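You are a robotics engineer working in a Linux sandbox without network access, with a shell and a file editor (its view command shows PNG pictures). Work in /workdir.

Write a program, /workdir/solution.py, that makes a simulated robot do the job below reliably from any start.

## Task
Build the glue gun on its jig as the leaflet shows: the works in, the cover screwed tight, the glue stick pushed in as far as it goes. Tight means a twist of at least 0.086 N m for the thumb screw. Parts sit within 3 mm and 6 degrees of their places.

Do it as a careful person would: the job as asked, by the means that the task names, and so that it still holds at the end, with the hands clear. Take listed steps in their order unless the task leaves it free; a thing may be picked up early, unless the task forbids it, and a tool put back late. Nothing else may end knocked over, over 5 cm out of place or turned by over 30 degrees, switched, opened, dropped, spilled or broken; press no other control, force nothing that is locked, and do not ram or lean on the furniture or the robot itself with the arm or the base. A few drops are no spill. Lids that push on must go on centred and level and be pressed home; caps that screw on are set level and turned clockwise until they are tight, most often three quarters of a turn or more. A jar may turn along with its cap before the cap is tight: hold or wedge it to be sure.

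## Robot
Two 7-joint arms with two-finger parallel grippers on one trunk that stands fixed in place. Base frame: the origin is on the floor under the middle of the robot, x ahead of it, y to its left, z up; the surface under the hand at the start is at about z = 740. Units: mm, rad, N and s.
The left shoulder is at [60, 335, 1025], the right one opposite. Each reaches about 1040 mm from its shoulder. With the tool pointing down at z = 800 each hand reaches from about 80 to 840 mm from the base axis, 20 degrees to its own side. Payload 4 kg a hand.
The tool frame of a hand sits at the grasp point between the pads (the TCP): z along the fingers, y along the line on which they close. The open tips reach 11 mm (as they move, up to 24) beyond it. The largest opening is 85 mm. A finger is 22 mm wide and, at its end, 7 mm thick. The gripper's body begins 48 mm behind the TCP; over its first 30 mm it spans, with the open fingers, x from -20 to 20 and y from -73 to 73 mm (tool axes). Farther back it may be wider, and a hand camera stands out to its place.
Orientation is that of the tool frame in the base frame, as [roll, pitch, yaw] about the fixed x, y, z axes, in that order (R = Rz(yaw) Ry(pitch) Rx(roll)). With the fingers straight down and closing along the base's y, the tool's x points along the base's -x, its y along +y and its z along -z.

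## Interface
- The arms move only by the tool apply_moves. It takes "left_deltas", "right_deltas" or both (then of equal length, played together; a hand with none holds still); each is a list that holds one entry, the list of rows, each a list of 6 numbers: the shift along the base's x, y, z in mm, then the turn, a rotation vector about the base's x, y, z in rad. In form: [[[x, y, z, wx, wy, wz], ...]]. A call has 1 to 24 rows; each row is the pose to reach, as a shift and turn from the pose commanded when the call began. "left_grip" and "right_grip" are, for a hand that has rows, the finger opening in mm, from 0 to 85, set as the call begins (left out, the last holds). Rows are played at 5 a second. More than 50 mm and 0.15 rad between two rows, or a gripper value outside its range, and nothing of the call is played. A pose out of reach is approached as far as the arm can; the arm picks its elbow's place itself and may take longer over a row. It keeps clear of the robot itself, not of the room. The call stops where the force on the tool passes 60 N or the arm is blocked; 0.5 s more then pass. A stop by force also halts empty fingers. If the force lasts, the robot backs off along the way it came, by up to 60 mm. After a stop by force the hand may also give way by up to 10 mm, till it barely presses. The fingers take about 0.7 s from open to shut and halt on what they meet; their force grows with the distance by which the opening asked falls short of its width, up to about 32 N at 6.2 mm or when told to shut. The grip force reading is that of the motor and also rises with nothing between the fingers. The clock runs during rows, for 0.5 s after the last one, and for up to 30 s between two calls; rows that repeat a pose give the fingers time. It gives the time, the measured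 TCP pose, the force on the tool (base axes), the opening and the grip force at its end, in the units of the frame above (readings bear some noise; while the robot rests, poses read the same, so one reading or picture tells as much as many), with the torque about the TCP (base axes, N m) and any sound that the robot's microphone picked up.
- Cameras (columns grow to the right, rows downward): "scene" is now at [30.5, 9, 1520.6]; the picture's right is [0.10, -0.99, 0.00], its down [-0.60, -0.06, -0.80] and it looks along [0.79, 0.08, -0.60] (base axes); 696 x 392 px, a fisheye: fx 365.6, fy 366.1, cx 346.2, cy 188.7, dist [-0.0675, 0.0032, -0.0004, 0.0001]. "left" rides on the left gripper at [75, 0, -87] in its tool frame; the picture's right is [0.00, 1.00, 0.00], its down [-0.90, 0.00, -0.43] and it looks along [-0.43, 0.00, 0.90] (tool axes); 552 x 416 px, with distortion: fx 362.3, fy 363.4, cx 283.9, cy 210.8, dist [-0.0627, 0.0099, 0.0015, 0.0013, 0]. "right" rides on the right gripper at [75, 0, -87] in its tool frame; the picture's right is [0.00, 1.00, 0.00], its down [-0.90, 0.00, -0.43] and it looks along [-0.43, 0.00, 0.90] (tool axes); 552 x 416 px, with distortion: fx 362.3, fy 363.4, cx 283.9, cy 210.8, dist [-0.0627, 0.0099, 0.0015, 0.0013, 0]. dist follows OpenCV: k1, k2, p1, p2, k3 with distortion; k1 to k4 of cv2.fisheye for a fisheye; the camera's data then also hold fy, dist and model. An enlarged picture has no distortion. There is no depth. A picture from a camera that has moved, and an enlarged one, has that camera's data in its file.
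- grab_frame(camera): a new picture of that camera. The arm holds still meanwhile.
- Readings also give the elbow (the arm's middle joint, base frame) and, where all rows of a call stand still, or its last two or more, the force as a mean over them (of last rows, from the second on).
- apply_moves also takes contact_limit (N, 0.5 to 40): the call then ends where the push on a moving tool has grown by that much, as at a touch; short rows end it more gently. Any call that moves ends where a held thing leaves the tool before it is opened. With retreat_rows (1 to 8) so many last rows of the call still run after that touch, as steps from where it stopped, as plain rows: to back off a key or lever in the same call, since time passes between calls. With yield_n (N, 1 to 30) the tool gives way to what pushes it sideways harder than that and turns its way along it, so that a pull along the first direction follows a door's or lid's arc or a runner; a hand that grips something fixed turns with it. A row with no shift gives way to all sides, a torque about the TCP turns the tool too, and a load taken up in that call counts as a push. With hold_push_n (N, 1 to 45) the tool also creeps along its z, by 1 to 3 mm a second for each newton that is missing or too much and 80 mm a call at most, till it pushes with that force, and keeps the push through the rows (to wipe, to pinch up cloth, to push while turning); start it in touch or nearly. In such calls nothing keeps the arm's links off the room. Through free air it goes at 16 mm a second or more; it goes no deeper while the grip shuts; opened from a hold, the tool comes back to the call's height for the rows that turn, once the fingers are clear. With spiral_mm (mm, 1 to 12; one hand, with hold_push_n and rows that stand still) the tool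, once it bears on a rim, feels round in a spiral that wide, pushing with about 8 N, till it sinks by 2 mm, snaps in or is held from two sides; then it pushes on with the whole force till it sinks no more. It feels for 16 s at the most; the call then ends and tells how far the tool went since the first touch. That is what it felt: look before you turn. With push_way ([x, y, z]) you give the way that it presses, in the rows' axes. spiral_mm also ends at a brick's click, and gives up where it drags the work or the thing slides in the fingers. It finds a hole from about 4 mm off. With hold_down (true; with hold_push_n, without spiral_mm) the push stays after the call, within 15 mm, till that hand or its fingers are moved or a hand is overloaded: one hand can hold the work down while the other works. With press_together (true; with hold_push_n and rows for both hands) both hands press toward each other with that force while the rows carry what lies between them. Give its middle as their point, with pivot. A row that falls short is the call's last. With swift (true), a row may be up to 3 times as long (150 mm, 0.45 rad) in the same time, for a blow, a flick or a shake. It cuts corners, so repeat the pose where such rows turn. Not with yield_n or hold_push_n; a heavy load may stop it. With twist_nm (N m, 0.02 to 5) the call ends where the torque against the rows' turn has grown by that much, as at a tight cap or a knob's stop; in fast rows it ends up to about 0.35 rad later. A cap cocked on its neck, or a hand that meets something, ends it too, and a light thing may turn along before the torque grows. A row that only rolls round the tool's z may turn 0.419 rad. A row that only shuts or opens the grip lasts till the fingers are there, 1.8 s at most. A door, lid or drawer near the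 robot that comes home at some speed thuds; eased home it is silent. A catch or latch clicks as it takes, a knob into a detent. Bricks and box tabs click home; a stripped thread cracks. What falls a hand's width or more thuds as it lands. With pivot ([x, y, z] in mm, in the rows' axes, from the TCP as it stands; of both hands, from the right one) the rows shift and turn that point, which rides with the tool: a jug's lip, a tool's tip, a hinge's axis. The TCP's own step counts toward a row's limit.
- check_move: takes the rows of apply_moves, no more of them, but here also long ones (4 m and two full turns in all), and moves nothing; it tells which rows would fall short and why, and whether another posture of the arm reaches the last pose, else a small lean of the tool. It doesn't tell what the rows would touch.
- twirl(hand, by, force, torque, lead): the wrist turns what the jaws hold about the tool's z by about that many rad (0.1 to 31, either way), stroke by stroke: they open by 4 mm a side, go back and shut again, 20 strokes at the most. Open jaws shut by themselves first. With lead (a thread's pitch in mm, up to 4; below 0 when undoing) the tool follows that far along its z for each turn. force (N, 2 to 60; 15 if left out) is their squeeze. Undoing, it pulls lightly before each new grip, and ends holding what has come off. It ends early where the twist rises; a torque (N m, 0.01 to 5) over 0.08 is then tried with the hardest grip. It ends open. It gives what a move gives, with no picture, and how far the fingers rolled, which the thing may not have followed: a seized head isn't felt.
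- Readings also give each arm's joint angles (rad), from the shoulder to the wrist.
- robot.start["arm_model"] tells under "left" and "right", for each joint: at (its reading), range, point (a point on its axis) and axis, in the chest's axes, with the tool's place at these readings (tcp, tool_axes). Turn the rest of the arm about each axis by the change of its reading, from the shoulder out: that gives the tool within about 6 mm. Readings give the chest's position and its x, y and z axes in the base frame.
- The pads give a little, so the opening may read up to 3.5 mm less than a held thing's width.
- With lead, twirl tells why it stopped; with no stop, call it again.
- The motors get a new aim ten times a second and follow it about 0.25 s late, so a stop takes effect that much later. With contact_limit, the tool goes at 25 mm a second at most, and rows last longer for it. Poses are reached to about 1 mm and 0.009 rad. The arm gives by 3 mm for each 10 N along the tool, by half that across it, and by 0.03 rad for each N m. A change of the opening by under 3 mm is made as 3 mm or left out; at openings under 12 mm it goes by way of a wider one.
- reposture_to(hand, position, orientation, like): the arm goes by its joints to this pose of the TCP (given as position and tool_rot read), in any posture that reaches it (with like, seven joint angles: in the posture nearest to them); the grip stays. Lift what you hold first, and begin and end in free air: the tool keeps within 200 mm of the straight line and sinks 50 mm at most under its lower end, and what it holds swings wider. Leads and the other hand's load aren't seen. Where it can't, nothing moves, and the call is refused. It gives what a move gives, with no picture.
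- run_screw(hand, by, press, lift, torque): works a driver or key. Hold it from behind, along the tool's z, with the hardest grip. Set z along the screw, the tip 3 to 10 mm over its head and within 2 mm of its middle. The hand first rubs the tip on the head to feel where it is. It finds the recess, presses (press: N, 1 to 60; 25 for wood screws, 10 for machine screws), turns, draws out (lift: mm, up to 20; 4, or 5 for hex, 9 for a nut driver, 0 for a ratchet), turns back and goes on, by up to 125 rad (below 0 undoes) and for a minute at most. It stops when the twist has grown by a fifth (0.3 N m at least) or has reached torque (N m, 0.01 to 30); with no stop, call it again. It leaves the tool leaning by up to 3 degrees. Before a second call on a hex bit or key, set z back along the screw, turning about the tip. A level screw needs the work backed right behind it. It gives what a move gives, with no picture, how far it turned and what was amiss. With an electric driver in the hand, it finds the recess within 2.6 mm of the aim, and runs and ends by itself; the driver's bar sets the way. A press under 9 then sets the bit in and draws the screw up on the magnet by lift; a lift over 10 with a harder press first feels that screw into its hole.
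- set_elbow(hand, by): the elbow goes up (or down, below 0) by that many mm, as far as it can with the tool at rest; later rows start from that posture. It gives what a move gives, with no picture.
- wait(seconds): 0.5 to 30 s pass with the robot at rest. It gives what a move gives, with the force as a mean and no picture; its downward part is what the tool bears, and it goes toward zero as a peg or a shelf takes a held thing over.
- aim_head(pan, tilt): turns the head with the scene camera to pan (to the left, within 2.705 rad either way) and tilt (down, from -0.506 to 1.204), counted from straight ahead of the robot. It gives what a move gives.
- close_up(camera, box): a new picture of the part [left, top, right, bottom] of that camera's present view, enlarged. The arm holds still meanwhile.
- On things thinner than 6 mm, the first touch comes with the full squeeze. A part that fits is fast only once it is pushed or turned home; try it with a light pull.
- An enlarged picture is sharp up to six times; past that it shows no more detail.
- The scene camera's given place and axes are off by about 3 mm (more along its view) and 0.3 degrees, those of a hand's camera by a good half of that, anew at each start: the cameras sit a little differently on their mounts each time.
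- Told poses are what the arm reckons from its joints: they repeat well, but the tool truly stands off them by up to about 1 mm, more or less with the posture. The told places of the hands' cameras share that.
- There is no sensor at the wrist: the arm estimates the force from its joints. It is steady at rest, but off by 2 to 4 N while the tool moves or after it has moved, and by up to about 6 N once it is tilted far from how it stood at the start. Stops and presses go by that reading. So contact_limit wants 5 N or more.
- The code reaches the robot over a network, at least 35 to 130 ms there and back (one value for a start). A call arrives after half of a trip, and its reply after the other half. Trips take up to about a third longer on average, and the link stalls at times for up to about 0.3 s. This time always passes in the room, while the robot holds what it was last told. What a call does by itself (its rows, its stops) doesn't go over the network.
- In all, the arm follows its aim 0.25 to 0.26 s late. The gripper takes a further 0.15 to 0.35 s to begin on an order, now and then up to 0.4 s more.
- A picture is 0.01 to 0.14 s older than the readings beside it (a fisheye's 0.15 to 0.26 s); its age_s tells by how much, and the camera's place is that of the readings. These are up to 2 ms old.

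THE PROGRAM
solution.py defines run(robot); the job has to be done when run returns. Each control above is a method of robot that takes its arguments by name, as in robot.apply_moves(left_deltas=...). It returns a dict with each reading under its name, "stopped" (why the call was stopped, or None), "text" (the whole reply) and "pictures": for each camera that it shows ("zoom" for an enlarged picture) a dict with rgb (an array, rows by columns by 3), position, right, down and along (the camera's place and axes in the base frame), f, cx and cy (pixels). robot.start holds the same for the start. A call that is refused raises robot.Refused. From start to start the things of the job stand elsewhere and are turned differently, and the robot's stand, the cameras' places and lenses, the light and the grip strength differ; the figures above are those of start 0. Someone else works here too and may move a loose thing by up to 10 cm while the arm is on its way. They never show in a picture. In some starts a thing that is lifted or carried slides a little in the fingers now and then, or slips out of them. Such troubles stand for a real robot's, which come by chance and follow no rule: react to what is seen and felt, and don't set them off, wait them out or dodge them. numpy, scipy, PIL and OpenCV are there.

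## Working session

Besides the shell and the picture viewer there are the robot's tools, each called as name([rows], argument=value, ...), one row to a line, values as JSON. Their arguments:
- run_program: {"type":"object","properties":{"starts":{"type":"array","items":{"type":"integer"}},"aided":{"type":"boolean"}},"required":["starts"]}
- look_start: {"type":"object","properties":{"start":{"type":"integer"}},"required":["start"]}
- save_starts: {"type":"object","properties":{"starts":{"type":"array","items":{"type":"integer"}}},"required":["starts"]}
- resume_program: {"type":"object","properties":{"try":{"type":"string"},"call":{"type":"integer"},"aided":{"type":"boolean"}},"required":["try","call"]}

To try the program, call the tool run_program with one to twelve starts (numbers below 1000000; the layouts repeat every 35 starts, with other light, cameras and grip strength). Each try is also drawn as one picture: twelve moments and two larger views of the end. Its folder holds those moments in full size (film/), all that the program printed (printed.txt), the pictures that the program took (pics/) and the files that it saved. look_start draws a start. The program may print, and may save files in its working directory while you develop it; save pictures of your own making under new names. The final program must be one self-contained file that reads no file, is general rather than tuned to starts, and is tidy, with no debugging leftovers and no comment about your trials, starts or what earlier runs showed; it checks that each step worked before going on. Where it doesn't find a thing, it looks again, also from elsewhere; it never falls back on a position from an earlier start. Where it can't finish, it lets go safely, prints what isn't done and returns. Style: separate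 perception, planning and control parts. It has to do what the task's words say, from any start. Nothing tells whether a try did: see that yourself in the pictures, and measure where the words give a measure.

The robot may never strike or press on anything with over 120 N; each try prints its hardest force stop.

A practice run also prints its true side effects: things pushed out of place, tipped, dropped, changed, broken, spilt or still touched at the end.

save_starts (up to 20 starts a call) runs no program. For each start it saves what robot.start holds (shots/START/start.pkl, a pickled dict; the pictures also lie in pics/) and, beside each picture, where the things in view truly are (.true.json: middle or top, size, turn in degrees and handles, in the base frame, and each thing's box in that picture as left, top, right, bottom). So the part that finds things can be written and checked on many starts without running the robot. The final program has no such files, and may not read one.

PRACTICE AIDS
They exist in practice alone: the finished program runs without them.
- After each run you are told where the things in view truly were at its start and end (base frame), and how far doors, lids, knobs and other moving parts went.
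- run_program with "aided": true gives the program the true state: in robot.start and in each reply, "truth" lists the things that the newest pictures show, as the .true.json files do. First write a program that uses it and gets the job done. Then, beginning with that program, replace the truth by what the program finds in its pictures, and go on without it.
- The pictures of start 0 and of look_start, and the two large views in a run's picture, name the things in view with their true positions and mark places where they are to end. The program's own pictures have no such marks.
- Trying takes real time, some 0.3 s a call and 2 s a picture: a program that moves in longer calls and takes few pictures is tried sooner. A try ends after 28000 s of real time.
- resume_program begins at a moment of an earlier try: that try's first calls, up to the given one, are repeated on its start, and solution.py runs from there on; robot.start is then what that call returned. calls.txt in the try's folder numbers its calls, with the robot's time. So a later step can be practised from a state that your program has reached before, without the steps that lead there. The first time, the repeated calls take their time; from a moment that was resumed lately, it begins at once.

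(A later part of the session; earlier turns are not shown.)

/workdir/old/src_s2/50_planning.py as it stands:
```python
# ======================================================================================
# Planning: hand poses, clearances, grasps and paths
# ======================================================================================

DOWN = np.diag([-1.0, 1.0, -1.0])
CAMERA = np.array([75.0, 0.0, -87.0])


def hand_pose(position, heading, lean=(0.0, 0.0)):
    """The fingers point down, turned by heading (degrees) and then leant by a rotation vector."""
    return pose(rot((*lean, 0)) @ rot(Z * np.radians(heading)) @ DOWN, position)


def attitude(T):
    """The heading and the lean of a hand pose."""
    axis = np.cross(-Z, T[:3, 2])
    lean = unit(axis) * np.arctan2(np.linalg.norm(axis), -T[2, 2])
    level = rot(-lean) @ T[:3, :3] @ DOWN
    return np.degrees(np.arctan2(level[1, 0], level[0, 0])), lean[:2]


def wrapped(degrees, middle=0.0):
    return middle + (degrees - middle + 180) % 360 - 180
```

```bash
cd /workdir; cat src/50_planning.py src/60_control.py
```

```text
# ======================================================================================
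# Planning: postures, clearances, grasps, transfers and routes
# ======================================================================================

DOWN = np.diag([-1.0, 1.0, -1.0])
CAMERA = np.array([75.0, 0.0, -87.0])
SIGNS = {"left": 1, "right": -1}
UPPER_ARM, FOREARM, WRIST, LONGEST = 420.8, 314.4, 309.5, 722.0
CRUISE = 812.0


def hand_pose(position, heading, lean=(0.0, 0.0)):
    """The fingers point down, turned by heading (degrees) and then leant by a rotation vector."""
    return pose(rot((*lean, 0)) @ rot(Z * np.radians(heading)) @ DOWN, position)


def attitude(T):
    """The heading and the lean of a hand pose."""
    lean = rot_vector(tipped(-Z, T[:3, 2])[:3, :3])
    level = rot(-lean) @ T[:3, :3] @ DOWN
    return np.degrees(np.arctan2(level[1, 0], level[0, 0])), lean[:2]


def arm_line(side, poses):
    """The vectors from the shoulder to the wrist."""
    return poses[..., :3, 3] - WRIST * poses[..., :3, 2] - (60, 330 * SIGNS[side], 1025)


def posture(side, poses):
    """The arm's stretch and the wrist's roll, bend and twist (degrees) at hand poses."""
    line = arm_line(side, poses)
    stretch, ahead = np.linalg.norm(line, axis=-1, keepdims=True), unit(line)
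    up = unit(Z - ahead * ahead[..., 2:])
    swivel = np.radians(25)
    aside = np.cos(swivel) * up + np.sin(swivel) * SIGNS[side] * np.cross(up, ahead)
    along = (UPPER_ARM ** 2 - FOREARM ** 2 + stretch ** 2) / (2 * stretch)
    forearm = unit(line - along * ahead - np.sqrt(np.maximum(UPPER_ARM ** 2 - along ** 2, 1)) * aside)
    x, y, z = np.einsum("...ij,...i->j...", poses[..., :3, :3], forearm)
    hinges = unit(np.cross(aside, ahead)) * unit(np.cross(forearm, poses[..., :3, 2]))
    angles = np.arctan2(y, x), np.arccos(z.clip(-1, 1)), np.arccos(hinges.sum(-1).clip(-1, 1))
    return stretch[..., 0], *np.degrees(angles)


def strain(side, poses):
    """What it costs the arm to hold the hand poses: infinite beyond its range."""
    stretch, roll, bend, twist = posture(side, poses)
    cost = 0.0
    for value, easy, limit in ((stretch, 690, LONGEST), (-stretch, -380, -280), (abs(roll), 135, 163),
                               (bend, 95, 108), (-bend, -40, -25), (twist, 85, 115)):
        share = np.maximum(value - easy, 0) / (limit - easy)
        cost = cost + np.where(share > 1, np.inf, 3 * share ** 2)
    return cost


def skin(boxes, spacing, length):
    """Points on the front of boxes and on the foremost length of their sides."""
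    points = []
    for xs, ys, zs in boxes:
        zs = max(zs[0], zs[1] - length), zs[1]
        ticks = [np.linspace(a, b, int(np.ceil((b - a) / spacing)) + 1) for a, b in (xs, ys, zs)]
        x, y, z = np.meshgrid(*ticks)
        outer = np.isin(x, xs) | (z == zs[1]) | (np.isin(y, ys) & (z == zs[0]))
        points.append(np.c_[x[outer], y[outer], z[outer]])
    return np.vstack(points)


@lru_cache(maxsize=None)
def hand_skin(width, opening):
    """Points on the finger tips, and on the rest of the hand."""
    boxes = finger_boxes(width, opening)
    return (np.vstack([skin(boxes[:2], 2.8, 14), skin(boxes[2:6], 4.0, 8)]),
            np.vstack([skin(boxes[6:], 14, 14), skin(BODY_BOXES[:3], 24, 48),
                       skin(BODY_BOXES[3:], 55, 110)]))


class Ground:
    """What the hands must keep clear of: reliefs with several safety margins, and the leaflet."""

    def __init__(self, bodies, leaflet):
        self.sheet = None if leaflet is None else leaflet @ turn(Y, LEAFLET_LEAN) @ shift(-4)
        self.reliefs = [Relief(bodies, margin) for margin in (0.3, 1.5, 4.0, 8.0)]

    def leeway(self, points):
        """How far the last axis of points stays in front of the leaflet."""
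        if self.sheet is None:
            return np.full(points.shape[:-2], np.inf)
        return ((self.sheet[:3, 3] - points) @ self.sheet[:3, 0]).min(-1)

    def headroom(self, points):
        """How far the last axis of points stays above the height for travel."""
        return (points[..., 2] - np.maximum(CRUISE, self.reliefs[-1].under(points) + 8)).min(-1)

    def cramp(self, poses, width, opening):
        """What it costs that the hand comes near things: infinite where it would touch them."""
        cost = np.zeros(len(poses))
        for outline, prices in zip(hand_skin(width, opening),
                                   ((np.inf, 5.0, 0.8, 0.2), (np.inf, np.inf, 6.0, 2.0))):
            for first in range(0, len(poses), 1000):
                points = apply_all(poses[first:first + 1000], outline)
                cells, part = Relief.cells(points), cost[first:first + 1000]
                for relief, price in zip(self.reliefs, prices):
                    part[(points[..., 2] < relief.heights.take(cells)).any(1)] += price
                leeway = self.leeway(points)
                part += np.where(leeway < 6, np.inf, np.interp(leeway, (6, 22), (4, 0)))
        return cost


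def backed(poses, distance):
    """Hand poses drawn back as steeply as can be without moving across the pads."""
    pads = poses[..., :3, 1]
    result = poses.copy()
    result[..., :3, 3] += distance * unit(Z - pads * pads[..., 2:])
    return result


Grasps = namedtuple("Grasps", "poses widths costs")


@lru_cache(maxsize=None)
def grasps_of(kind):
    """The hand poses, in a part's frame, that hold it; those on a small patch cost more."""
    poses, widths, costs = [], [], []
    ticks = np.array(list(itertools.product(np.linspace(-1, 1, 13), [0], np.linspace(-1, 1, 13))))
    for grip, angle in itertools.product(kind.grips, range(0, 360, 5)):
        frame = grip.frame @ turn(Y, angle)
        patch = apply(turn(Y, -angle), ticks * (grip.patch[0], 0, grip.patch[1]))
        body = apply(inverse(frame), kind.shape.points)
        wide = body[abs(body[:, 1]) > grip.width / 2 + 0.5]
        for bite, aside in itertools.product((3, 4.5, 6, 8, 11, 14), (0, 3.5, -3.5, 7, -7, 10, -10)):
            tip = patch[:, 2].min() + bite
            held = patch[(patch[:, 2] <= tip) & (abs(patch[:, 0] - aside) <= 11)]
            if len(held) < 12 or tip - held[:, 2].min() < 2.5 or tip - body[:, 2].min() > 55:
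                continue
            if ((wide[:, 2] < tip + 0.8) & (abs(wide[:, 0] - aside) < 11.8)).any():
                continue
            spread = np.linalg.norm(held.std(0))
            inset = min(tip - held[:, 2].mean(), 11 - abs(held[:, 0].mean() - aside))
            for flip in (0, 180):
                poses.append(frame @ shift(aside, 0, tip - tip_depth(grip.width)) @ turn(Z, flip))
                widths.append(grip.width)
                costs.append((3 / spread) ** 2 + (2.5 / inset) ** 2 + abs(aside) / 14)
    poses = np.array(poses)
    fingerprint = (kind.symmetries[:, None] @ poses * np.log(np.arange(2, 18)).reshape(4, 4))
    distinct = np.unique(fingerprint.sum((2, 3)).min(0).round(5), return_index=True)[1]
    return Grasps(poses[distinct], np.array(widths)[distinct], np.array(costs)[distinct])


def opening_for(width, tight):
    """How wide the fingers open around a part."""
    return max(width + (3.5 if tight else 7), 12.5)


def holding_costs(kind, stations, ground, tight, shunned):
    """The cost, by arm, symmetry and grasp, of holding a part at all of the stations."""
    grasps = grasps_of(kind)
    total = np.zeros((len(SIGNS), len(kind.symmetries), len(grasps.poses)), np.float32)
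    for T in stations:
        poses = (T @ kind.symmetries)[:, None] @ grasps.poses
        tilt = np.degrees(np.arccos(np.clip(-poses[..., 2, 2], -1, 1)))
        slant = np.degrees(np.arcsin(np.clip(abs(poses[..., 2, 1]), 0, 1)))
        total += np.where((tilt < 57) & (slant < 46),
                          (tilt / (22 if tight else 40)) ** 2 + (slant / 18) ** 2, np.inf)
        for side, costs in zip(SIGNS, total):
            left = np.isfinite(costs)
            costs[left] += strain(side, shift(z=20) @ poses[left])
            for failed in shunned[side]:
                costs[(abs(poses - failed) < np.c_[np.full((4, 3), 0.3), [25] * 4]).all((2, 3))] += 12
        for width in np.unique(grasps.widths):
            left = np.isfinite(total).any(0) & (grasps.widths == width)
            opening = opening_for(width, tight)
            total[:, left] += ground.cramp(poses[left], width, opening)
            left &= np.isfinite(total).any(0) & (slant > 8)
            total[:, left] += ground.cramp(backed(poses[left], 8), width, opening) / 2
    return total


# A place is a list of poses that a held part must reach, and the thing that they are tied to.
Place = namedtuple("Place", "poses anchor")
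# The part lies at start; the hand holds it by grasp (in its frame) and takes it to end.
Transfer = namedtuple("Transfer", "side width opening grasp start end anchor final cost")


def plan_transfer(kind, T, goal, stages, ground, busy_side, shunned, tight=False):
    """The first move on the best way to a goal, which may lead over stages for a new grip."""
    grasps, detour = grasps_of(kind), 9.0
    take = holding_costs(kind, [T], ground, tight, shunned)
    first = take.min(1) + grasps.costs + np.array([[1.0 * (side != busy_side)] for side in SIGNS])
    places, tables, onward = [goal], [holding_costs(kind, goal.poses, ground, True, shunned)], [0.0]
    if (first + tables[0].min(1)).min() > 1.6 * detour:
        places += stages
        tables += [holding_costs(kind, stage.poses, ground, False, shunned) for stage in stages]
        held = np.array([table.min(1) for table in tables])
        steps = np.array([(held + grasps.costs + row).min((1, 2)) for row in held]) + detour
        onward = np.r_[0, np.full(len(stages), np.inf)]
        for _ in range(4):
            onward = np.minimum(onward, (steps + onward).min(1))
    totals = np.array([first + table.min(1) + rest for table, rest in zip(tables, onward)])
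    if not np.isfinite(totals.min()):
        return None if tight else plan_transfer(kind, T, goal, stages, ground, busy_side, shunned, True)
    end, arm, g = np.unravel_index(totals.argmin(), totals.shape)
    return Transfer(list(SIGNS)[arm], grasps.widths[g], opening_for(grasps.widths[g], tight), grasps.poses[g],
                    T @ kind.symmetries[take[arm, :, g].argmin()],
                    places[end].poses[0] @ kind.symmetries[tables[end][arm, :, g].argmin()],
                    places[end].anchor, end == 0, totals.min())


def free_spot(world, part):
    """A bare spot of the table that both hands reach."""
    spots = np.array(list(itertools.product((350, 390, 430), range(-200, 201, 50), [TABLE])))
    taken = np.vstack([apply(T, shape.points) for shape, T in world.bodies(part)])
    room = np.linalg.norm(spots[:, None, :2] - taken[:, :2], axis=2).min(1)
    aside = np.linalg.norm(spots[:, :2] - (430, 0), axis=1)
    return spots[np.argmax(np.minimum(room, 60 + part.shape.reach) - 0.2 * aside)]


def stages_for(world, part):
    """Places at which a part can be set down and gripped anew."""
    kind, spot, poses = part.kind, free_spot(world, part), []
    for rest, yaw in itertools.product(kind.rests, range(0, 360, 45)):
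        T = shift(*spot) @ turn(Z, yaw) @ rest @ shift(*-kind.shape.centre)
        T = kind.resting(T, TABLE)
        if kind.shape.base(T) < TABLE + 3 and all(gap(kind.nearest(T, P), P)[1] > 5 for P in poses):
            poses.append(T)
    stages = [Place([T], None) for T in poses]
    if kind.name == "screw":
        board = world["right board"]
        holes = [board.pose @ shift(x, y, RACK_TOP + 4.5) for x, y in RACK_HOLES]
        stages += [Place([T], board) for T in holes if not world.near(T[:3, 3] + 8 * Z, 12, board)]
    return stages


def plan_press(point, ground, busy_side):
    """The arm and the hand pose with which the shut finger tips reach a point from above."""
    pads = pad_shape(0).corners
    options = []
    for side in SIGNS:
        poses = []
        for heading, tilt in itertools.product(range(0, 360, 10), (0, 12, -12, 24, -24)):
            T = hand_pose((0, 0, 0), heading) @ turn(Y, tilt)
            tips = apply(T, pads)
            poses.append(moved(T, point - tips[tips[:, 2] < tips[:, 2].min() + 0.01].mean(0)))
        poses = np.array(poses)
        cost = strain(side, poses) + ground.cramp(poses, 0, 0) + 40 * (1 + poses[:, 2, 2])
        options.append((cost.min() + 2 * (side != busy_side), side, poses[cost.argmin()]))
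    return min(options, key=lambda option: option[0])[1:]


def plan_shove(start, end, ground, busy_side):
    """The arm and the hand pose with which the side of the shut fingers goes from start to end."""
    way, options = unit(end - start), []
    for side, ahead, tilt in itertools.product(SIGNS, (1, -1), range(-30, 31, 5)):
        T = hand_pose((0, 0, 0), np.degrees(np.arctan2(*(-ahead * way)[1::-1]))) @ turn(Y, tilt)
        T = moved(T, start - apply(T, (11 * ahead, 0, tip_depth(0) - 5)))
        poses = np.array(line(T, moved(T, end - start), 8))
        cost = (strain(side, poses) + ground.cramp(poses, 0, 0)).max() + (tilt / 12) ** 2
        options.append((cost + 2 * (side != busy_side), side, T))
    return min(options, key=lambda option: option[0])[1:]


# The hand turns a screw about its upright axis through sweep degrees, beginning at the pose first.
Strokes = namedtuple("Strokes", "side first sweep tilt")


def plan_strokes(point, ground, busy_side):
    """The best way to turn the head of the screw that sits in the cover at a point."""
    pads, step, best, most = pad_shape(16).corners, 5, None, 0.0
    for side, tilt in itertools.product(SIGNS, (0, 10, -10, 19, -19, 28, -28, 36, -36)):
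        T = hand_pose((0, 0, 0), 0) @ turn(Y, tilt)
        T = moved(T, -apply(T, (-4 * np.sign(tilt), 0, tip_depth(16) - 5)))
        T = moved(T, Z * (2 - apply(T, pads)[:, 2].min()))
        poses = np.array([shift(*point) @ turn(Z, -angle) @ T for angle in range(0, 360, step)])
        cost = np.tile(strain(side, poses) + np.where(ground.cramp(poses, 16, 25) < 12, 0, np.inf), 2)
        for count in range(7, 36):
            worst = sliding_window_view(cost, count).max(1)
            sweep = step * (count - 1)
            merit = (sweep / (sweep + 90) * (1 if tilt else 1.5)
                     / (1 + worst.min() / 8 + abs(tilt) / 100 + 0.1 * (side != busy_side)))
            if merit > most:
                best, most = Strokes(side, poses[worst.argmin() % len(poses)], sweep, tilt), merit
    return best


def plan_view(side, start, point, distance, eyes, ground):
    """A hand pose near start that shows the point from another side than the earlier eyes do."""
    outward = np.cross(unit(arm_line(side, hand_pose(point, 0)) * (1, 1, 0)), Z)[:2]
    poses = []
    for heading, lean, angle in itertools.product(range(0, 360, 15), np.radians([-15, 0, 15, 30]),
                                                  np.radians([18, 28, 38])):
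        T = hand_pose((0, 0, 0), heading, lean * outward)
        sight = CAMERA + distance * np.array([-np.sin(angle), 0, np.cos(angle)])
        poses.append(moved(T, point - apply(T, sight)))
    poses = np.array(poses)
    rays = unit(poses[:, :3, :3] @ CAMERA + poses[:, :3, 3] - point)
    points = apply_all(poses, np.vstack(hand_skin(85, 85)))
    cost = strain(side, poses) + ((np.degrees(np.arccos(rays[:, 2])) - 30) / 12) ** 2
    cost += abs(posture(side, poses)[1] - posture(side, start)[1]) / 90 + 8 * (1 + poses[:, 2, 2])
    for eye in eyes:
        apart = np.degrees(np.arccos(np.clip(rays @ unit(eye - point), -1, 1)))
        cost += (np.maximum(42 - apart, 0) / 10) ** 2
    cost[(ground.headroom(points) < -6) | (ground.leeway(points) < 20)] = np.inf
    return poses[cost.argmin()], cost.min()


def line(start, goal, step):
    """Evenly spaced poses on the straight way to the goal."""
    way = difference(goal, start)
    count = int(np.ceil(max(np.linalg.norm(way[:3]) / step, np.linalg.norm(way[3:]) / 0.135, 0.1)))
    return [nudged(start, way * (i + 1) / count) for i in range(count)]


def swing(side, roll, start, goal):
    """Poses from start to goal, turning whichever way keeps the wrist's roll in its range."""
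    ends = [np.r_[T[:3, 3], np.hstack(attitude(T))] for T in (start, goal)]
    options = []
    for extra in (0, 360, -360):
        change = ends[1] - ends[0]
        change[3] = wrapped(change[3]) + extra
        angle = abs(np.radians(change[3])) + np.linalg.norm(change[4:])
        count = int(np.ceil(max(np.linalg.norm(change[:3]) / 42, angle / 0.13, 0.1)))
        states = ends[0] + change * np.linspace(0, 1, count + 1)[:, None]
        poses = np.array([hand_pose(s[:3], s[3], s[4:]) for s in states])
        rolls = np.unwrap(np.r_[roll, posture(side, poses)[1]], period=360)
        options.append((max(abs(rolls[-1]), 180) + 0.1 * abs(change[3]), poses))
    return min(options, key=lambda option: option[0])[1]


def plan_route(side, roll, start, goal, outline, ground):
    """Poses that lead up, across and down; outline has points of the hand and of its load."""
    def cleared(T):
        T = moved(T, Z * max(0, -ground.headroom(apply(T, outline))))
        T = moved(T, -X * max(0, 15 - ground.leeway(apply(T, outline))))
        reach = arm_line(side, T)
        return moved(T, -unit(reach * (1, 1, 0)) * max(0, np.linalg.norm(reach) - LONGEST))

    corners = [start, *map(cleared, swing(side, roll, cleared(start), cleared(goal))), goal]
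    return [T for A, B in zip(corners, corners[1:]) if max(gap(A, B)) > 1e-3
            for T in line(A, B, 48)] + [goal]
# ======================================================================================
# Control: the cameras and the arms
# ======================================================================================


class Camera:
    def __init__(self, robot, name):
        self.robot, self.name = robot, name
        self.lens = robot.start["pictures"][name]
        self.size = np.array(self.lens["rgb"].shape[1::-1])
        self.correction, self.gain = np.eye(4), np.ones(3)

    def pixel_of(self, point, T):
        """Where a point lies in the plain picture when the camera stands at T, and its scale."""
        lens, local = self.lens, apply(inverse(T), point)
        ray = local[:2] / max(local[2], 1.0)
        radius = np.linalg.norm(ray) + 1e-9
        if lens["model"] == "fisheye":
            angle = np.arctan(radius)
            ray *= angle / radius * np.polyval([*lens["dist"][::-1], 1], angle ** 2)
        else:
            ray *= np.polyval([*lens["dist"][1::-1], 1], min(radius, 1) ** 2)
        place = ray * (lens["f"], lens["fy"]) + (lens["cx"], lens["cy"])
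        return place, lens["f"] / np.linalg.norm(local)

    def close_up(self, centre, radius, T, aspect):
        place, scale = self.pixel_of(centre, T)
        half = np.minimum(max(34, radius * scale) * np.array([aspect, 1]), self.size / 2 - 1)
        place = np.clip(place, half, self.size - 1 - half)
        frame = [int(value) for value in np.r_[place - half, place + half].round()]
        return self.robot.close_up(camera=self.name, box=frame)["pictures"]["zoom"]


class Head(Camera):
    def __init__(self, robot):
        super().__init__(robot, "scene")
        robot.aim_head(pan=0.0, tilt=0.85)
        self.pose = camera_pose(robot.grab_frame(camera="scene")["pictures"]["scene"])
        spot = np.array([400, 0, TABLE])
        self.gain = white_balance(self.look(spot, 400), spot, (50, 300))

    def look(self, centre, radius):
        return View(self.close_up(centre, radius, self.pose, 1.0), self.correction, self.gain)


class Arm(Camera):
    """An arm with its gripper and camera. aim is the pose that the robot was last told."""

    def __init__(self, robot, side):
        super().__init__(robot, side)
        self.side = side
        self.read(robot.start)
        self.aim, self.samples = self.pose, 6
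        self.mount = inverse(self.pose) @ camera_pose(self.lens)
        self.home = hand_pose((380, 430 * SIGNS[side], 1040), 65 * SIGNS[side])
        self.load = np.zeros((0, 3))
        self.height_errors = [0.5]

    def read(self, reply):
        turned = Rotation.from_euler("xyz", reply[self.side + "_tool_rot"]).as_matrix()
        self.pose = pose(turned, reply[self.side + "_position"])
        self.width = reply[self.side + "_width"]
        self.force = np.array(reply[self.side + "_wrist_force"])
        self.roll = -SIGNS[self.side] * np.degrees(reply[self.side + "_joint angles"][6])
        return reply["stopped"]

    def play(self, rows, grip=None, **options):
        options[self.side + "_deltas"] = [np.asarray(rows, float).tolist()]
        if grip is not None:
            options[self.side + "_grip"] = float(min(grip, 85))
        return self.read(self.robot.apply_moves(**options))

    def follow(self, poses, grip=None, free=False, **options):
        """Pass through the poses; returns why the robot stopped short, if it did."""
        for first in range(0, len(poses), 22):
            part, before = poses[first:first + 22], self.aim
            stopped = self.play([difference(T, before) for T in part], grip, **options)
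            self.aim = part[-1]
            distance, angle = gap(self.pose, self.aim)
            if stopped and "row's line" in stopped:
                passed = [T for A, B in zip([before, *part], part) for T in line(A, B, 0.1)]
                self.aim = min(passed, key=lambda T: np.hypot(*gap(T, self.pose)))
                self.samples = min(self.samples, 4)
            elif stopped or max(distance, 2 * angle) > (4 if free else 10):
                self.aim, self.samples = self.pose, 1
            elif free and part[-1] is poses[-1]:
                self.samples = min(self.samples + 1, 12)
                self.aim = nudged(self.aim, difference(self.pose, self.aim) / self.samples)
            if stopped:
                return stopped
        return None

    def move(self, goal, step=20.0, **options):
        """Go straight to the goal."""
        return self.follow(line(self.aim, goal, step) + [goal], **options)

    def touch(self, goal, force, step=3.0):
        """Go straight towards the goal until something pushes back; returns whether it did."""
        return bool(self.follow(line(self.aim, goal, step), contact_limit=force))

    def travel(self, goal, ground, grip=None):
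        """Go to the goal over everything on the table; returns whether the hand got there."""
        for _ in range(2):
            outline = np.vstack([*hand_skin(0, 85), self.load])
            route = plan_route(self.side, self.roll, self.aim, goal, outline, ground)
            if self.follow(route, grip, free=True):
                return False
            distance, angle = gap(self.pose, goal)
            if distance < 4 and angle < 2:
                return True
        return False

    def jaws(self, width):
        self.play([np.zeros(6)], width)
        return self.width

    def look(self, centre, radius):
        picture = self.close_up(centre, radius, self.pose @ self.mount, self.size[0] / self.size[1])
        view = View(picture, self.pose @ self.correction @ inverse(self.pose), self.gain)
        view.blockers = [(finger_shape(round(self.width)), self.pose, 0.5)]
        return view

    def calibrate(self):
        """Learn the camera's colour cast and its true place; returns how well that went."""
        spot = np.r_[self.pose[:2, 3], TABLE]
        self.gain = self.gain * white_balance(self.look(spot, 80), spot, (50, 50))
        self.correction, views, widths = np.eye(4), [], []
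        for width in (44, 22):
            widths.append(self.jaws(width))
            view = self.look(apply(self.pose, 12 * Z), width / 2 + 8)
            view.pose, view.blockers = inverse(self.pose) @ view.pose, []
            views.append(view)
        self.correction, share = mount_error(widths, views)
        return share
```

```bash
cd /workdir; cat src/40_survey.py; cat dev/dbg.py
```

```text
# ======================================================================================
# Perception: where the things are
# ======================================================================================


class Thing:
    """One of the things of the job, and the pose in which it was last seen."""

    def __init__(self, name, kind):
        self.name, self.kind, self.shape = name, kind, kind.shape
        self.pose, self.sure, self.placed = None, False, False
        self.misses = []

    @property
    def centre(self):
        return apply(self.pose, self.shape.centre)

    def overlaps(self, shape, T):
        """Whether a good part of the main body of the shape at T lies inside this thing."""
        body = shape.points[shape.owner[shape.edge] == 0]
        core = apply(inverse(self.pose) @ T, 0.6 * body[::3] + 0.4 * shape.solids[0].centre)
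        return (np.min([s.distance(core) for s in self.shape.solids], axis=0) < 1).mean() > 0.25


class World:
    def __init__(self):
        self.things = {name: Thing(name, KINDS[name]) for name in KINDS if name != "screw"}
        self.screws = [Thing(f"screw {i + 1}", KINDS["screw"]) for i in range(len(BOSSES))]
        self.things.update({screw.name: screw for screw in self.screws})
        self.clutter = []

    def __getitem__(self, name):
        return self.things[name]

    @property
    def uppermost(self):
        """The half of the gun that can be seen from above."""
        return self["cover" if self["cover"].placed else "housing"]

    def known(self, *left_out):
        return [t for t in self.things.values() if t.pose is not None and t not in left_out]

    def bodies(self, *left_out):
        return [(t.shape, t.pose) for t in self.known(*left_out)] + self.clutter

    def near(self, point, radius, *left_out):
        return [t for t in self.known(*left_out)
                if np.linalg.norm(apply(t.pose, t.shape.points) - point, axis=1).min() < radius]

    def move(self, thing, T):
        """Note a new pose of a thing; the housing and what is fitted to it move as one."""
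        change = T @ np.linalg.inv(thing.pose)
        together = [t for t in self.known() if t.placed]
        for t in together if thing.placed else [thing]:
            t.pose = change @ t.pose

    def blockers(self, thing, point):
        """What may hide a thing that lies at the point; whatever it stands on is sunk a little."""
        return [(t.shape, moved(t.pose, -0.8 * Z * (t.name in FIXTURES)), 0.0)
                for t in self.near(point, thing.shape.reach + 25, thing)]


class Relief:
    """How high things reach above each spot of the table, with a margin around them."""

    CORNER, CELL, CELLS = np.array([200, -650]), 0.5, (1400, 2600)

    def __init__(self, bodies, margin):
        solids = [(apply(T, s.corners), s.radius + margin) for shape, T in bodies for s in shape.solids
                  if shape is not KINDS["leaflet"].shape]
        ring = circle((0, 0, 0), Z, 2, 12)[:, :2]
        self.heights = np.full(self.CELLS[::-1], TABLE + margin, np.float32)
        for corners, radius in sorted(solids, key=lambda solid: solid[0][:, 2].max() + solid[1]):
            grown = (corners[:, None, :2] + ring * radius).reshape(-1, 2)
            hull = cv2.convexHull(np.round((grown - self.CORNER) / self.CELL).astype(np.int32))
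            cv2.fillConvexPoly(self.heights, hull, corners[:, 2].max() + radius)

    @classmethod
    def cells(cls, points):
        x, y = (np.clip((points[..., i] - cls.CORNER[i]) / cls.CELL + 0.5, 0, cls.CELLS[i] - 1)
                .astype(np.int32) for i in (0, 1))
        return y * cls.CELLS[0] + x

    def under(self, points):
        return self.heights.take(self.cells(points))

    def settled(self, kind, T, eye):
        """The pose at which a thing that looks like T from the eye lies on something."""
        ray = apply(T, kind.shape.centre) - eye
        for floor in (COVER_TOP + JIG_TOP, *FLOORS):
            T = moved(T, ray * (floor - kind.shape.base(T)) / ray[2])
            if (self.under(apply(T, kind.shape.points)) > floor - 2).mean() > 0.12:
                break
        return T


def in_reach(point):
    return 280 < point[0] < 900 and abs(point[1]) < 620


def find_large(thing, floor, spots, span, rivals, world, wide, look):
    """Find a large thing within span of the spots but off its rivals, and measure it enlarged."""
    kind, best = thing.kind, []
    shunned = [t.centre for t in world.known() if t.name in rivals] + thing.misses
    found = [(score, T) for spot in spots
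             for score, T in match(kind, [wide], spot, span, [floor], attitudes(kind, wide.cell))
             if all(np.linalg.norm(apply(T, kind.shape.centre) - point) > 90 for point in shunned)]
    for score, T in sorted(found, key=lambda item: -item[0]):
        if score > 0.6 * max(item[0] for item in found) and all(max(gap(T, P)) > 20 for P in best):
            best.append(T)
    least = 0.0
    for T in best[:3]:
        centre = apply(T, kind.shape.centre)
        view, others = look(centre, 1.15 * kind.shape.reach), world.blockers(thing, centre)
        T = refine(kind, T, [view], 12, 3, 4, others)
        length = evidence(kind.shape, T, [view], others)[1]
        if length > least:
            ray = centre - view.eye
            thing.pose, least = moved(T, ray * (floor - kind.shape.bottom(T)) / ray[2]), length


def find_fixtures(world, wide, look):
    """Find the housing on its jig, the cover, the boards and the leaflet."""
    cues = Cues(wide, wide.cast(wide.middle, TABLE), 4.0)

    def search(name, floor, rivals, spots=None, span=40):
        if world[name].pose is None:
            if spots is None:
                spots = [spot for _, spot in cues.spots(KINDS[name], floor) if in_reach(spot)]
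            find_large(world[name], floor, spots, span, rivals, world, cues, look)

    search("housing", JIG_TOP, ["cover"])
    everywhere = np.array(list(itertools.product((460, 700), range(-480, 481, 240), [BOARD_TOP])))
    search("cover", BOARD_TOP, ["housing"], everywhere, 124)
    search("right board", TABLE, ["left board"])
    search("left board", TABLE, ["right board"])
    gun = world["jig"].pose = world["housing"].pose
    if gun is not None:
        search("leaflet", TABLE, [], [gun[:3, 3] + (200, 0, 100)], 160)


def find_clutter(world, wide):
    """Mounds that stand for the large things on the table that are no part of the job."""
    cell, mounds = 5.0, []
    points = np.stack(np.meshgrid(np.arange(330, 950, cell), np.arange(-700, 700, cell), TABLE), -1)[:, :, 0]
    covered = colour_maps(wide.sample(wide.light, points))["table"] < 0.3
    known = [(t.shape, t.pose, 8.0) for t in world.known()]
    covered &= wide.sees(points.reshape(-1, 3), known).reshape(covered.shape)
    depth = cell * cv2.distanceTransform(covered.astype(np.uint8), cv2.DIST_L2, 5)
    for least, rim, height in ((35, 35, 50), (45, 20, 125)):
        count, labels = cv2.connectedComponents((depth > least).astype(np.uint8))
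        for k in range(1, count):
            grown = (points[labels == k][:, None] + circle((0, 0, 0), Z, 2 * rim, 8)).reshape(-1, 3)[:, :2]
            mound = prism(grown[ConvexHull(grown).vertices], TABLE, TABLE + height, "table")
            mounds.append((Shape([mound], (), 1000), np.eye(4)))
    return mounds


def find_parts(world, parts, views):
    """Find the parts anywhere in the views, by their colours and then by their edges."""
    kinds, others = {part.kind for part in parts}, world.known(*parts)
    bodies, found = world.bodies(*parts), []
    relief = Relief(bodies, 0.0)
    hiding = [(t.shape, t.pose, -1.0) for t in others if t.name in ("leaflet", "cover", "housing")]
    cues = [Cues(view, view.cast(view.size / 2, BOARD_TOP), 1.2, bodies) for view in views]
    for kind in kinds:
        wanted = [part for part in parts if part.kind is kind]
        misses = [miss for part in wanted for miss in part.misses]
        likely = [(9.0, apply(world["right board"].pose, CRADLE))] * (kind.name == "stick")
        spots = [(response, spot, c) for c in cues
                 for response, spot in c.spots(kind, BOARD_TOP) + likely
                 if in_reach(spot) and relief.under(spot) < CRUISE - 25 and c.view.frames(spot)
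                 and c.view is min(views, key=lambda v: v.off_centre(spot))]
        for _, spot, c in sorted(spots, key=lambda item: -item[0])[:4 + 3 * len(wanted)]:
            span = 8 + 0.5 * kind.shape.reach
            for _, T in match(kind, [c], spot, span, [BOARD_TOP], attitudes(kind, c.cell))[:2]:
                T = relief.settled(kind, T, c.view.eye)
                T = fit(kind.shape, T, [c.view], (2, 2, 0.01, 1e-4, 1e-4, 0.1), (2, 1.5, 1, 1))
                if all(np.linalg.norm(apply(T, kind.shape.centre) - miss) > 12 for miss in misses):
                    found.append((c.votes(kind.shape, T, hiding).item(), kind, T))
    missing = list(parts)
    for score, kind, T in sorted(found, key=lambda item: -item[0]):
        part = next((part for part in missing if part.kind is kind), None)
        taken = any(p.overlaps(kind.shape, T) for p in others if p.name not in FIXTURES)
        if part and score > 0.5 * kind.shape.reach and not taken:
            part.pose, part.sure, part.score = T, False, score
            missing.remove(part)
            others.append(part)
    find_parts.found = found
    return missing


def colour_share(shape, T, cues, others):
    """The share of a shape's outline that has its colour on the inside."""
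    shares = []
    for c in cues:
        trace = Trace(c.view, shape, T, others)
        inside = np.round(c.place(trace.points - 1.5 * trace.side)).astype(int) + c.BORDER
        tints = np.array([c.layer(s.colour) for s in shape.solids])[trace.owner]
        shares.extend(c.maps[tints, inside[:, 1], inside[:, 0]][trace.outline])
    return np.mean(shares) if shares else 0.0


def flattened(kind, T):
    """The pose near T in which a part could rest on a flat top."""
    ups = np.array([(T @ S)[:3, :3] @ rest[2, :3] for S in kind.symmetries for rest in kind.rests])
    centre = apply(T, kind.shape.centre)
    return shift(*centre) @ tipped(ups[ups[:, 2].argmax()], Z) @ shift(*-centre) @ T


def measure_part(world, part, views):
    """The pose of a part that lies near its last one, however it is turned; None if it is gone.

    Of the poses that explain the pictures about equally well, a flat one and the one in which
    the part was left are preferred; one that leans on nothing is unlikely.
    """
    kind, shape, spot = part.kind, part.shape, part.centre
    around, others = world.near(spot, 70, part), world.blockers(part, spot)
    known = [(t.shape, t.pose) for t in around if t.placed or t.name in FIXTURES]
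    span, bottom, results = 13 + shape.reach / 5, shape.bottom(part.pose), []
    relief = Relief([(t.shape, t.pose) for t in around], 1.5)

    def consider(T, flat, reaches=FAR_REACHES if shape.reach > 25 else NEAR_REACHES):
        T = fit(shape, T, views, (3, 3, 3, *[1e-3 if flat else 0.15] * 2, 0.15), reaches, others, 0.4)
        share, length = evidence(shape, T, views, others)
        distance, angle = gap(kind.nearest(T, part.pose), part.pose)
        expected = part.sure and distance < 4 and angle < 25
        odds = 1.12 if flat else 1.0 if np.ptp(relief.under(apply(T, shape.points))) > 2 else 0.8
        results.append(((length + 10) * odds * (1 + 0.2 * expected), share, expected, T))

    for leaning in (False, True):
        cell = np.clip(shape.reach / 24, 0.8, 1.6) * (1.5 if leaning else 1)
        cues = [Cues(view, spot, cell, known) for view in views]
        floors = np.arange(max(TABLE - 3, bottom - 0.8 * span), bottom + 0.8 * span, cell)
        found = match(kind, cues, spot, span, floors, attitudes(kind, cell, leaning),
                      () if leaning else others)
        for T in [T for _, T in found] + [flattened(kind, part.pose)] * (not leaning):
            consider(T, not leaning)
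        for *_, T in sorted(results, key=lambda result: -result[0])[:2]:
            consider(T, False)
            consider(flattened(kind, results[-1][-1]), True, NEAR_REACHES[-3:])
        _, share, expected, T = max(results, key=lambda result: result[0])
        if share > 0.6 or shape.reach > 60:
            break
        spot, span, bottom = apply(found[0][1], shape.centre), 9, shape.bottom(found[0][1])
    colour = max(colour_share(shape, T, cues, others), 0.3 * (kind.name in GLOSSY)) + 0.2 * expected
    part.quality = share, colour, leaning
    taken = shape.reach < 60 and any(t.overlaps(shape, T) for t in around if t.name not in FIXTURES)
    there = share > 0.3 and colour > 0.25 and share + colour > 0.85
    return kind.rolled(T) if there and (expected or not taken) else None


def lying_flat(world, part):
    """The part's pose set flat on the floor under it, if that is how it lies."""
    T = flattened(part.kind, part.pose)
    under = Relief(world.bodies(part), 0.0).under(apply(T, part.shape.points))
    drop = min([floor - part.shape.base(T) for floor in FLOORS if (abs(under - floor) < 1).any()],
               key=abs, default=np.inf)
    level = gap(T, part.pose)[1] < max(1.0, 40 / part.shape.reach)
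    return moved(T, drop * Z) if level and abs(drop) < 2.6 else None


def remeasure_around(world, part, views):
    """Correct the poses of the loose things near a part from views of it."""
    for thing in world.near(part.centre, part.shape.reach + 30, part):
        if not thing.placed and thing.name not in ("jig", "housing", "leaflet"):
            others = world.blockers(thing, part.centre)
            T = fit(thing.shape, thing.pose, views, (2, 2, 0.5, 0.002, 0.002, 2 / thing.shape.reach),
                    FAR_REACHES, others, 0.4)
            share, length = evidence(thing.shape, T, views, others)
            if share > 0.45 and length > max(15, evidence(thing.shape, thing.pose, views, others)[1]):
                thing.pose = T


def measure_held(part, hand, view, doubt):
    """The pose of a part that the hand holds; it may have turned or slid between the pads."""
    shape, pads = part.shape, apply(hand, (0, 0, tip_depth(0) - 6))
    lever = max(shape.reach / 20, 1)

    def best(starts, spread):
        poses = [fit(shape, T, [view], spread, NEAR_REACHES, axes=hand[:3, :3]) for T in starts]
        return max([(*evidence(shape, T, [view]), T) for T in poses], key=lambda result: result[1])

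    swivels = (0, 4, -4, 8, -8) if part.name == "trigger" else (0,)
    firm = best([part.pose @ turn(Z, angle) for angle in swivels],
                (0.8, 0.8, 0.4, 0.02 / lever, 0.03 / lever, 0.03))
    starts, poor = [firm[2]], firm[0] < (0.7 if doubt else 0.52)
    upright = unit(np.cross(hand[:3, 1], pads - view.eye))
    for distance, angle in itertools.product(range(-9, 10, 3), (-18, 0, 18)) if poor else ():
        swung = shift(*pads) @ turn(hand[:3, 1], angle / lever) @ shift(*-pads) @ firm[2]
        starts.append(moved(swung, distance * upright))
    slid = best(starts, (3, 0.8, 3, 0.02 / lever, 0.15 / lever, 0.03))
    part.quality = firm[:2], slid[:2]
    return slid[2] if slid[0] > max(0.45, firm[0] + 0.1) and slid[1] > 1.2 * firm[1] + 4 else firm[2]


def remeasure_anchor(world, anchor, point, views):
    """Correct the pose of a flat thing of known height from views of the place at a point.

    The views are then corrected in turn; returns by how much they were raised.
    """
    shape, height = anchor.shape, anchor.pose[2, 3]
    others = [(t.shape, t.pose, 0.5) for t in world.near(point, 110, anchor)
              if t.shape.bottom(t.pose) > shape.bottom(anchor.pose) + 1 and t.name != "leaflet"]
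    T = fit(shape, anchor.pose, views, (1, 1, 1, 0.001, 0.001, 0.01), NEAR_REACHES, others,
            0.4 * (len(views) - 1))
    if evidence(shape, T, views, others)[0] < 0.6:
        found = refine(anchor.kind, anchor.pose, views, 4, 1, 1, others)
        T = max(T, found, key=lambda P: evidence(shape, P, views, others)[1])
    anchor.quality = evidence(shape, T, views, others)
    if anchor.quality[0] < 0.3:
        return 0.0
    world.move(anchor, moved(levelled(T), Z * (height - T[2, 3])))
    for view in views:
        seen = fit(shape, T, [view], (0.4, 0.4, 0.2, 1e-4, 1e-4, 0.002), (0.6, 0.4, 0.3), others)
        view.pose = anchor.pose @ inverse(seen) @ view.pose
    return height - T[2, 3]


def knurl_phase(view, top):
    """How the 18 lobes of a screw's head stand, as a complex number; top is its upper middle."""
    angle = np.linspace(0, 2 * np.pi, 360, endpoint=False)
    ring = np.c_[np.cos(angle), np.sin(angle), 0 * angle]
    points = np.array([top + radius * ring - depth * Z
                       for radius, depth in ((7.2, 0), (7.6, 0.4), (7.9, 1), (7.9, 3), (7.9, 5))])
    tone = np.log(view.sample(view.light, points) + 0.01)
    tone -= gaussian_filter1d(tone, 12, axis=1, mode="wrap")
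    return np.einsum("rac,a->rc", tone, np.exp(18j * angle)).ravel() / len(angle)


def alike(first, second):
    """1 if the lobes stand the same in two pictures, -1 if they have turned by half a lobe."""
    return np.vdot(first, second).real / (np.linalg.norm(first) * np.linalg.norm(second) + 1e-12)


# ---- development hooks ----
import time, pickle, traceback, resource, base64, zlib
np.set_printoptions(precision=1, suppress=True, linewidth=200)
cv2.setNumThreads(1)
LOG = open("log.txt", "w"); REC = open("rec.pkl", "wb"); CLOCK = [0.0, 0]; PICS = []; JOB = []; T0 = time.time(); RESUME = None; LAST = None
def d6(A, B): return difference(A, B) * [1, 1, 1, 57.3, 57.3, 57.3]
def fmt(x):
    if isinstance(x, (tuple, list)): return "(" + " ".join(map(fmt, x)) + ")"
    return "%.2f" % x if isinstance(x, (float, np.floating)) else str(x)
def log(*a): print("%4d c%d" % tuple(CLOCK), *map(fmt, a), file=LOG, flush=True)
def note(view, items, tag):
    im = (np.clip(view.light * 1.3, 0, 1) ** (1 / 2.2) * 255).astype(np.uint8)
    for shape, T in items:
        t = Trace(view, shape, T)
        for u, o in zip(view.project(t.points), t.outline): cv2.circle(im, (int(u[0] * 16), int(u[1] * 16)), 12, (255, 0, 255) if o else (0, 255, 255), -1, cv2.LINE_AA, 4)
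    cv2.putText(im, "%d %s" % (len(PICS), tag), (5, 20), 0, .7, (255, 0, 0), 2); cv2.imwrite("n%03d.jpg" % len(PICS), im[..., ::-1]); PICS.append(tag); return "n%d" % (len(PICS) - 1)
def hook(owner, name):
    def deco(f):
        orig = owner[name] if isinstance(owner, dict) else getattr(owner, name)
        g = lambda *a, **k: f(orig, *a, **k)
        if isinstance(owner, dict): owner[name] = g
        else: setattr(owner, name, g)
    return deco
def snap(w): return {n: (t.pose, t.sure, t.placed, list(t.misses)) for n, t in w.things.items()}, [sh.solids[0].corners for sh, _ in w.clutter]
def record(what, views, **k):
    pickle.dump(dict(what=what, call=CLOCK[1], side=JOB[0].bench.arm.side, world=snap(JOB[0].world), views=[dict(jpg=v.jpg, gain=v.gain, pose=v.pose, focal=v.focal, middle=v.middle, hand=getattr(v, "hand", None)) for v in views], **k), REC); REC.flush()
@hook(View, "__init__")
def _(f, s, picture, correction, gain): f(s, picture, correction, gain); s.jpg, s.gain = cv2.imencode(".jpg", picture["rgb"], [cv2.IMWRITE_JPEG_QUALITY, 98, cv2.IMWRITE_JPEG_SAMPLING_FACTOR, cv2.IMWRITE_JPEG_SAMPLING_FACTOR_444])[1], gain
@hook(Arm, "look")
def _(f, s, *a): v = f(s, *a); v.hand = s.pose, s.width; return v
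class Spy:
    def __init__(self, robot): self._r = robot
    def __getattr__(self, n):
        f = getattr(self._r, n)
        if not callable(f) or n == "Refused": return f
        def g(**k):
            CLOCK[1] += 1; r = f(**k); CLOCK[0] = r.get("time", CLOCK[0])
            extra = [l for l in r["text"].split("\n") if l and not l.startswith(("left", "right", "time", "chest", "head", "stopped")) and n == "apply_moves"]
            extra = [l for l in extra if "so far" not in l]
            if r.get("stopped") and ("contact_limit" not in k or "row's line" not in r["stopped"]) or any("sound" in l or "heard" in l for l in extra): log("   !", n, str(r.get("stopped"))[:110], [l[:110] for l in extra])
            for side in SIGNS:
                if side + "_deltas" in k or k.get("hand") == side: print(CLOCK[1], side, *r[side + "_position"], *r[side + "_tool_rot"], *r[side + "_elbow"], *r[side + "_joint angles"], file=TRC, flush=True)
            return r
        return g
TRC = open("trace.txt", "w")
G = globals()
@hook(G, "measure_part")
def _(f, w, p, views):
    record("part", views, name=p.name); before = p.centre; T = f(w, p, views); P = p.pose if T is None else T
    log("  measure", p.name, "ok" if T is not None else "NOTFOUND", p.quality, "at", apply(P, p.shape.centre), "moved", apply(P, p.shape.centre) - before, "up", P[2, :3].round(2).tolist(), [note(v, [(p.shape, P)], p.name) for v in views]); return T
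@hook(G, "measure_held")
def _(f, p, hand, view, doubt):
    record("held", [view], name=p.name, doubt=doubt); T = f(p, hand, view, doubt); d = d6(inverse(hand) @ T, inverse(hand) @ p.pose); log("  held", p.quality, d, note(view, [(p.shape, T)], "held " + p.name)); return T
@hook(G, "remeasure_anchor")
def _(f, w, a, point, views):
    record("anchor", views, name=a.name, point=point); P = a.pose; r = f(w, a, point, views); log("  anchor", a.name, a.quality, d6(a.pose, P)[[0, 1, 5]], "rise", r, note(views[0], [(a.shape, a.pose)], "anchor") if a.quality[0] < .5 else ""); return r
@hook(G, "find_parts")
def _(f, w, parts, views):
    record("find", views, names=[p.name for p in parts]); m = f(w, parts, views); log("find_parts", [(p.name, int(p.score), p.centre.round()) for p in parts if p not in m], "MISSING" if m else "", [p.name for p in m]); return m
@hook(G, "plan_transfer")
def _(f, kind, *a):
    t = time.process_time(); p = f(kind, *a); tl = lambda T: int(np.degrees(np.arccos(min(1, -(T @ p.grasp)[2, 2]))))
    if p is None: record("noplan", [], name=kind.name, T=a[0], goal=a[1].poses)
    log(" plan", kind.name, p and (p.side, p.width, "final" if p.final else "stage", p.cost, tl(p.start), tl(p.end)) or "NONE", "%.1fs" % (time.process_time() - t)); return p
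@hook(G, "plan_strokes")
def _(f, *a): p = f(*a); log(" strokes", p and (p.side, p.sweep, p.tilt)); return p
@hook(G, "knurl_phase")
def _(f, view, top): record("knurl", [view], top=top); note(view, [], "knurl"); return f(view, top)
@hook(G, "alike")
def _(f, a, b): r = f(a, b); log("  alike", r, np.linalg.norm(a), np.linalg.norm(b), "n%d" % (len(PICS) - 1)); return r
@hook(Handler, "pick")
def _(f, s, part, tr):
    part.quality = None; r = f(s, part, tr); log(" pick" if r else " PICK FAILED", part.quality, "width", s.arm.width, "" if r else s.arm.last); return r
@hook(Arm, "jaws")
def _(f, s, w):
    r = f(s, w)
    if w == 0: s.last = r
    return r
Arm.last = None
@hook(Handler, "stroke")
def _(f, s, *a):
    r = f(s, *a)
    if not r: log("  STROKE FAILED", s.arm.last, s.arm.width)
    return r
@hook(Handler, "lower")
def _(f, s, T, b):
    h = f(s, T, b); log("  lower", h, "xy", d6(s.arm.pose, s.hand_for(T))[[0, 1, 3, 4, 5]], "F", s.arm.force); return h
@hook(Handler, "lay_down")
def _(f, s): log(" LAY DOWN", s.arm.width); return f(s)
TRACE = [False]
@hook(Arm, "follow")
def _(f, s, poses, *a, **k):
    r = f(s, poses, *a, **k)
    if TRACE[0] and not k.get("free"): log("    at", apply(inverse(JOB[0].gun), s.pose[:3, 3]), "F", s.force, "stop" if r else "")
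    return r
for _n in ("push", "feed", "swing"):
    @hook(Handler, _n)
    def _(f, s, *a, _n=_n): log(" " + _n); TRACE[0] = True; f(s, *a); TRACE[0] = False
@hook(Job, "error")
def _(f, s, p, place):
    e = f(s, p, place); key = (CLOCK[1], p.name)
    if np.linalg.norm(e[0]) < (160 if p.name == "stick" else 25) and key != getattr(s, "key", None): s.key = key; log("  error", p.name, e, getattr(p, "heights", ""))
    return e
@hook(Arm, "travel")
def _(f, s, goal, *a):
    r = f(s, goal, *a)
    if not r: log("  TRAVEL SHORT", s.side, d6(s.pose, goal), "goal", goal[:3, 3], np.array(posture(s.side, goal)), "roll", s.roll)
    return r
@hook(Arm, "calibrate")
def _(f, s): r = f(s); log("calibrate", s.side, r, d6(s.correction, np.eye(4)), s.gain); return r
@hook(Job, "trouble_with")
def _(f, s, action):
    r = f(s, action)
    if r:
        log("TROUBLE", "".join(traceback.format_exception(r))[-600:] if not isinstance(r, Stuck) else r)
        if not isinstance(r, Stuck) or not RETRY: raise r
    return r
RETRY = False
def slim(c): return {k: (dict(v, rgb=None) if k == "lens" else v) for k, v in c.__dict__.items() if k != "robot"}
@hook(Job, "steps")
def _(f, s):
    steps = list(f(s)); names = [n for n, _ in steps]
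    for name, step in steps[names.index(RESUME["name"]) + 1 if RESUME else 0:names.index(LAST) + 1 if LAST else None]:
        def g(name=name, step=step):
            log("==", name); step(); b = s.bench
            pickle.dump(dict(name=name, clock=list(CLOCK), world=snap(s.world), arms={k: slim(a) for k, a in b.arms.items()}, head=slim(b.head), side=b.arm.side), open("state%d.pkl" % CLOCK[1], "wb"))
        yield name, g
def revive(cls, d, robot): o = cls.__new__(cls); o.__dict__.update(d); o.robot = robot; return o
def make_job(robot):
    if not RESUME: return Job(robot)
    job = Job.__new__(Job); b = job.bench = Bench.__new__(Bench); b.robot, b.world = robot, World(); CLOCK[:] = RESUME["clock"]
    b.arms = {k: revive(Arm, d, robot) for k, d in RESUME["arms"].items()}; b.arm, b.head = b.arms[RESUME["side"]], revive(Head, RESUME["head"], robot)
    for n, v in RESUME["world"][0].items(): t = b.world[n]; t.pose, t.sure, t.placed, t.misses = v
    b.world.clutter = [(Shape([Solid(*np.split(c, 2), 0.0, "table")], (), 1000), np.eye(4)) for c in RESUME["world"][1]]
    job.world, job.hands = b.world, Handler(b); return job
def run(robot):
    job = make_job(Spy(robot)); JOB.append(job)
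    try: G.get("experiment", Job.run)(job)
    except Exception: print(traceback.format_exc()[-300:])
    log("== end"); print("t %d calls %d real %d cpu %d MB %d" % (*CLOCK, time.time() - T0, time.process_time(), resource.getrusage(0).ru_maxrss / 1024))
```

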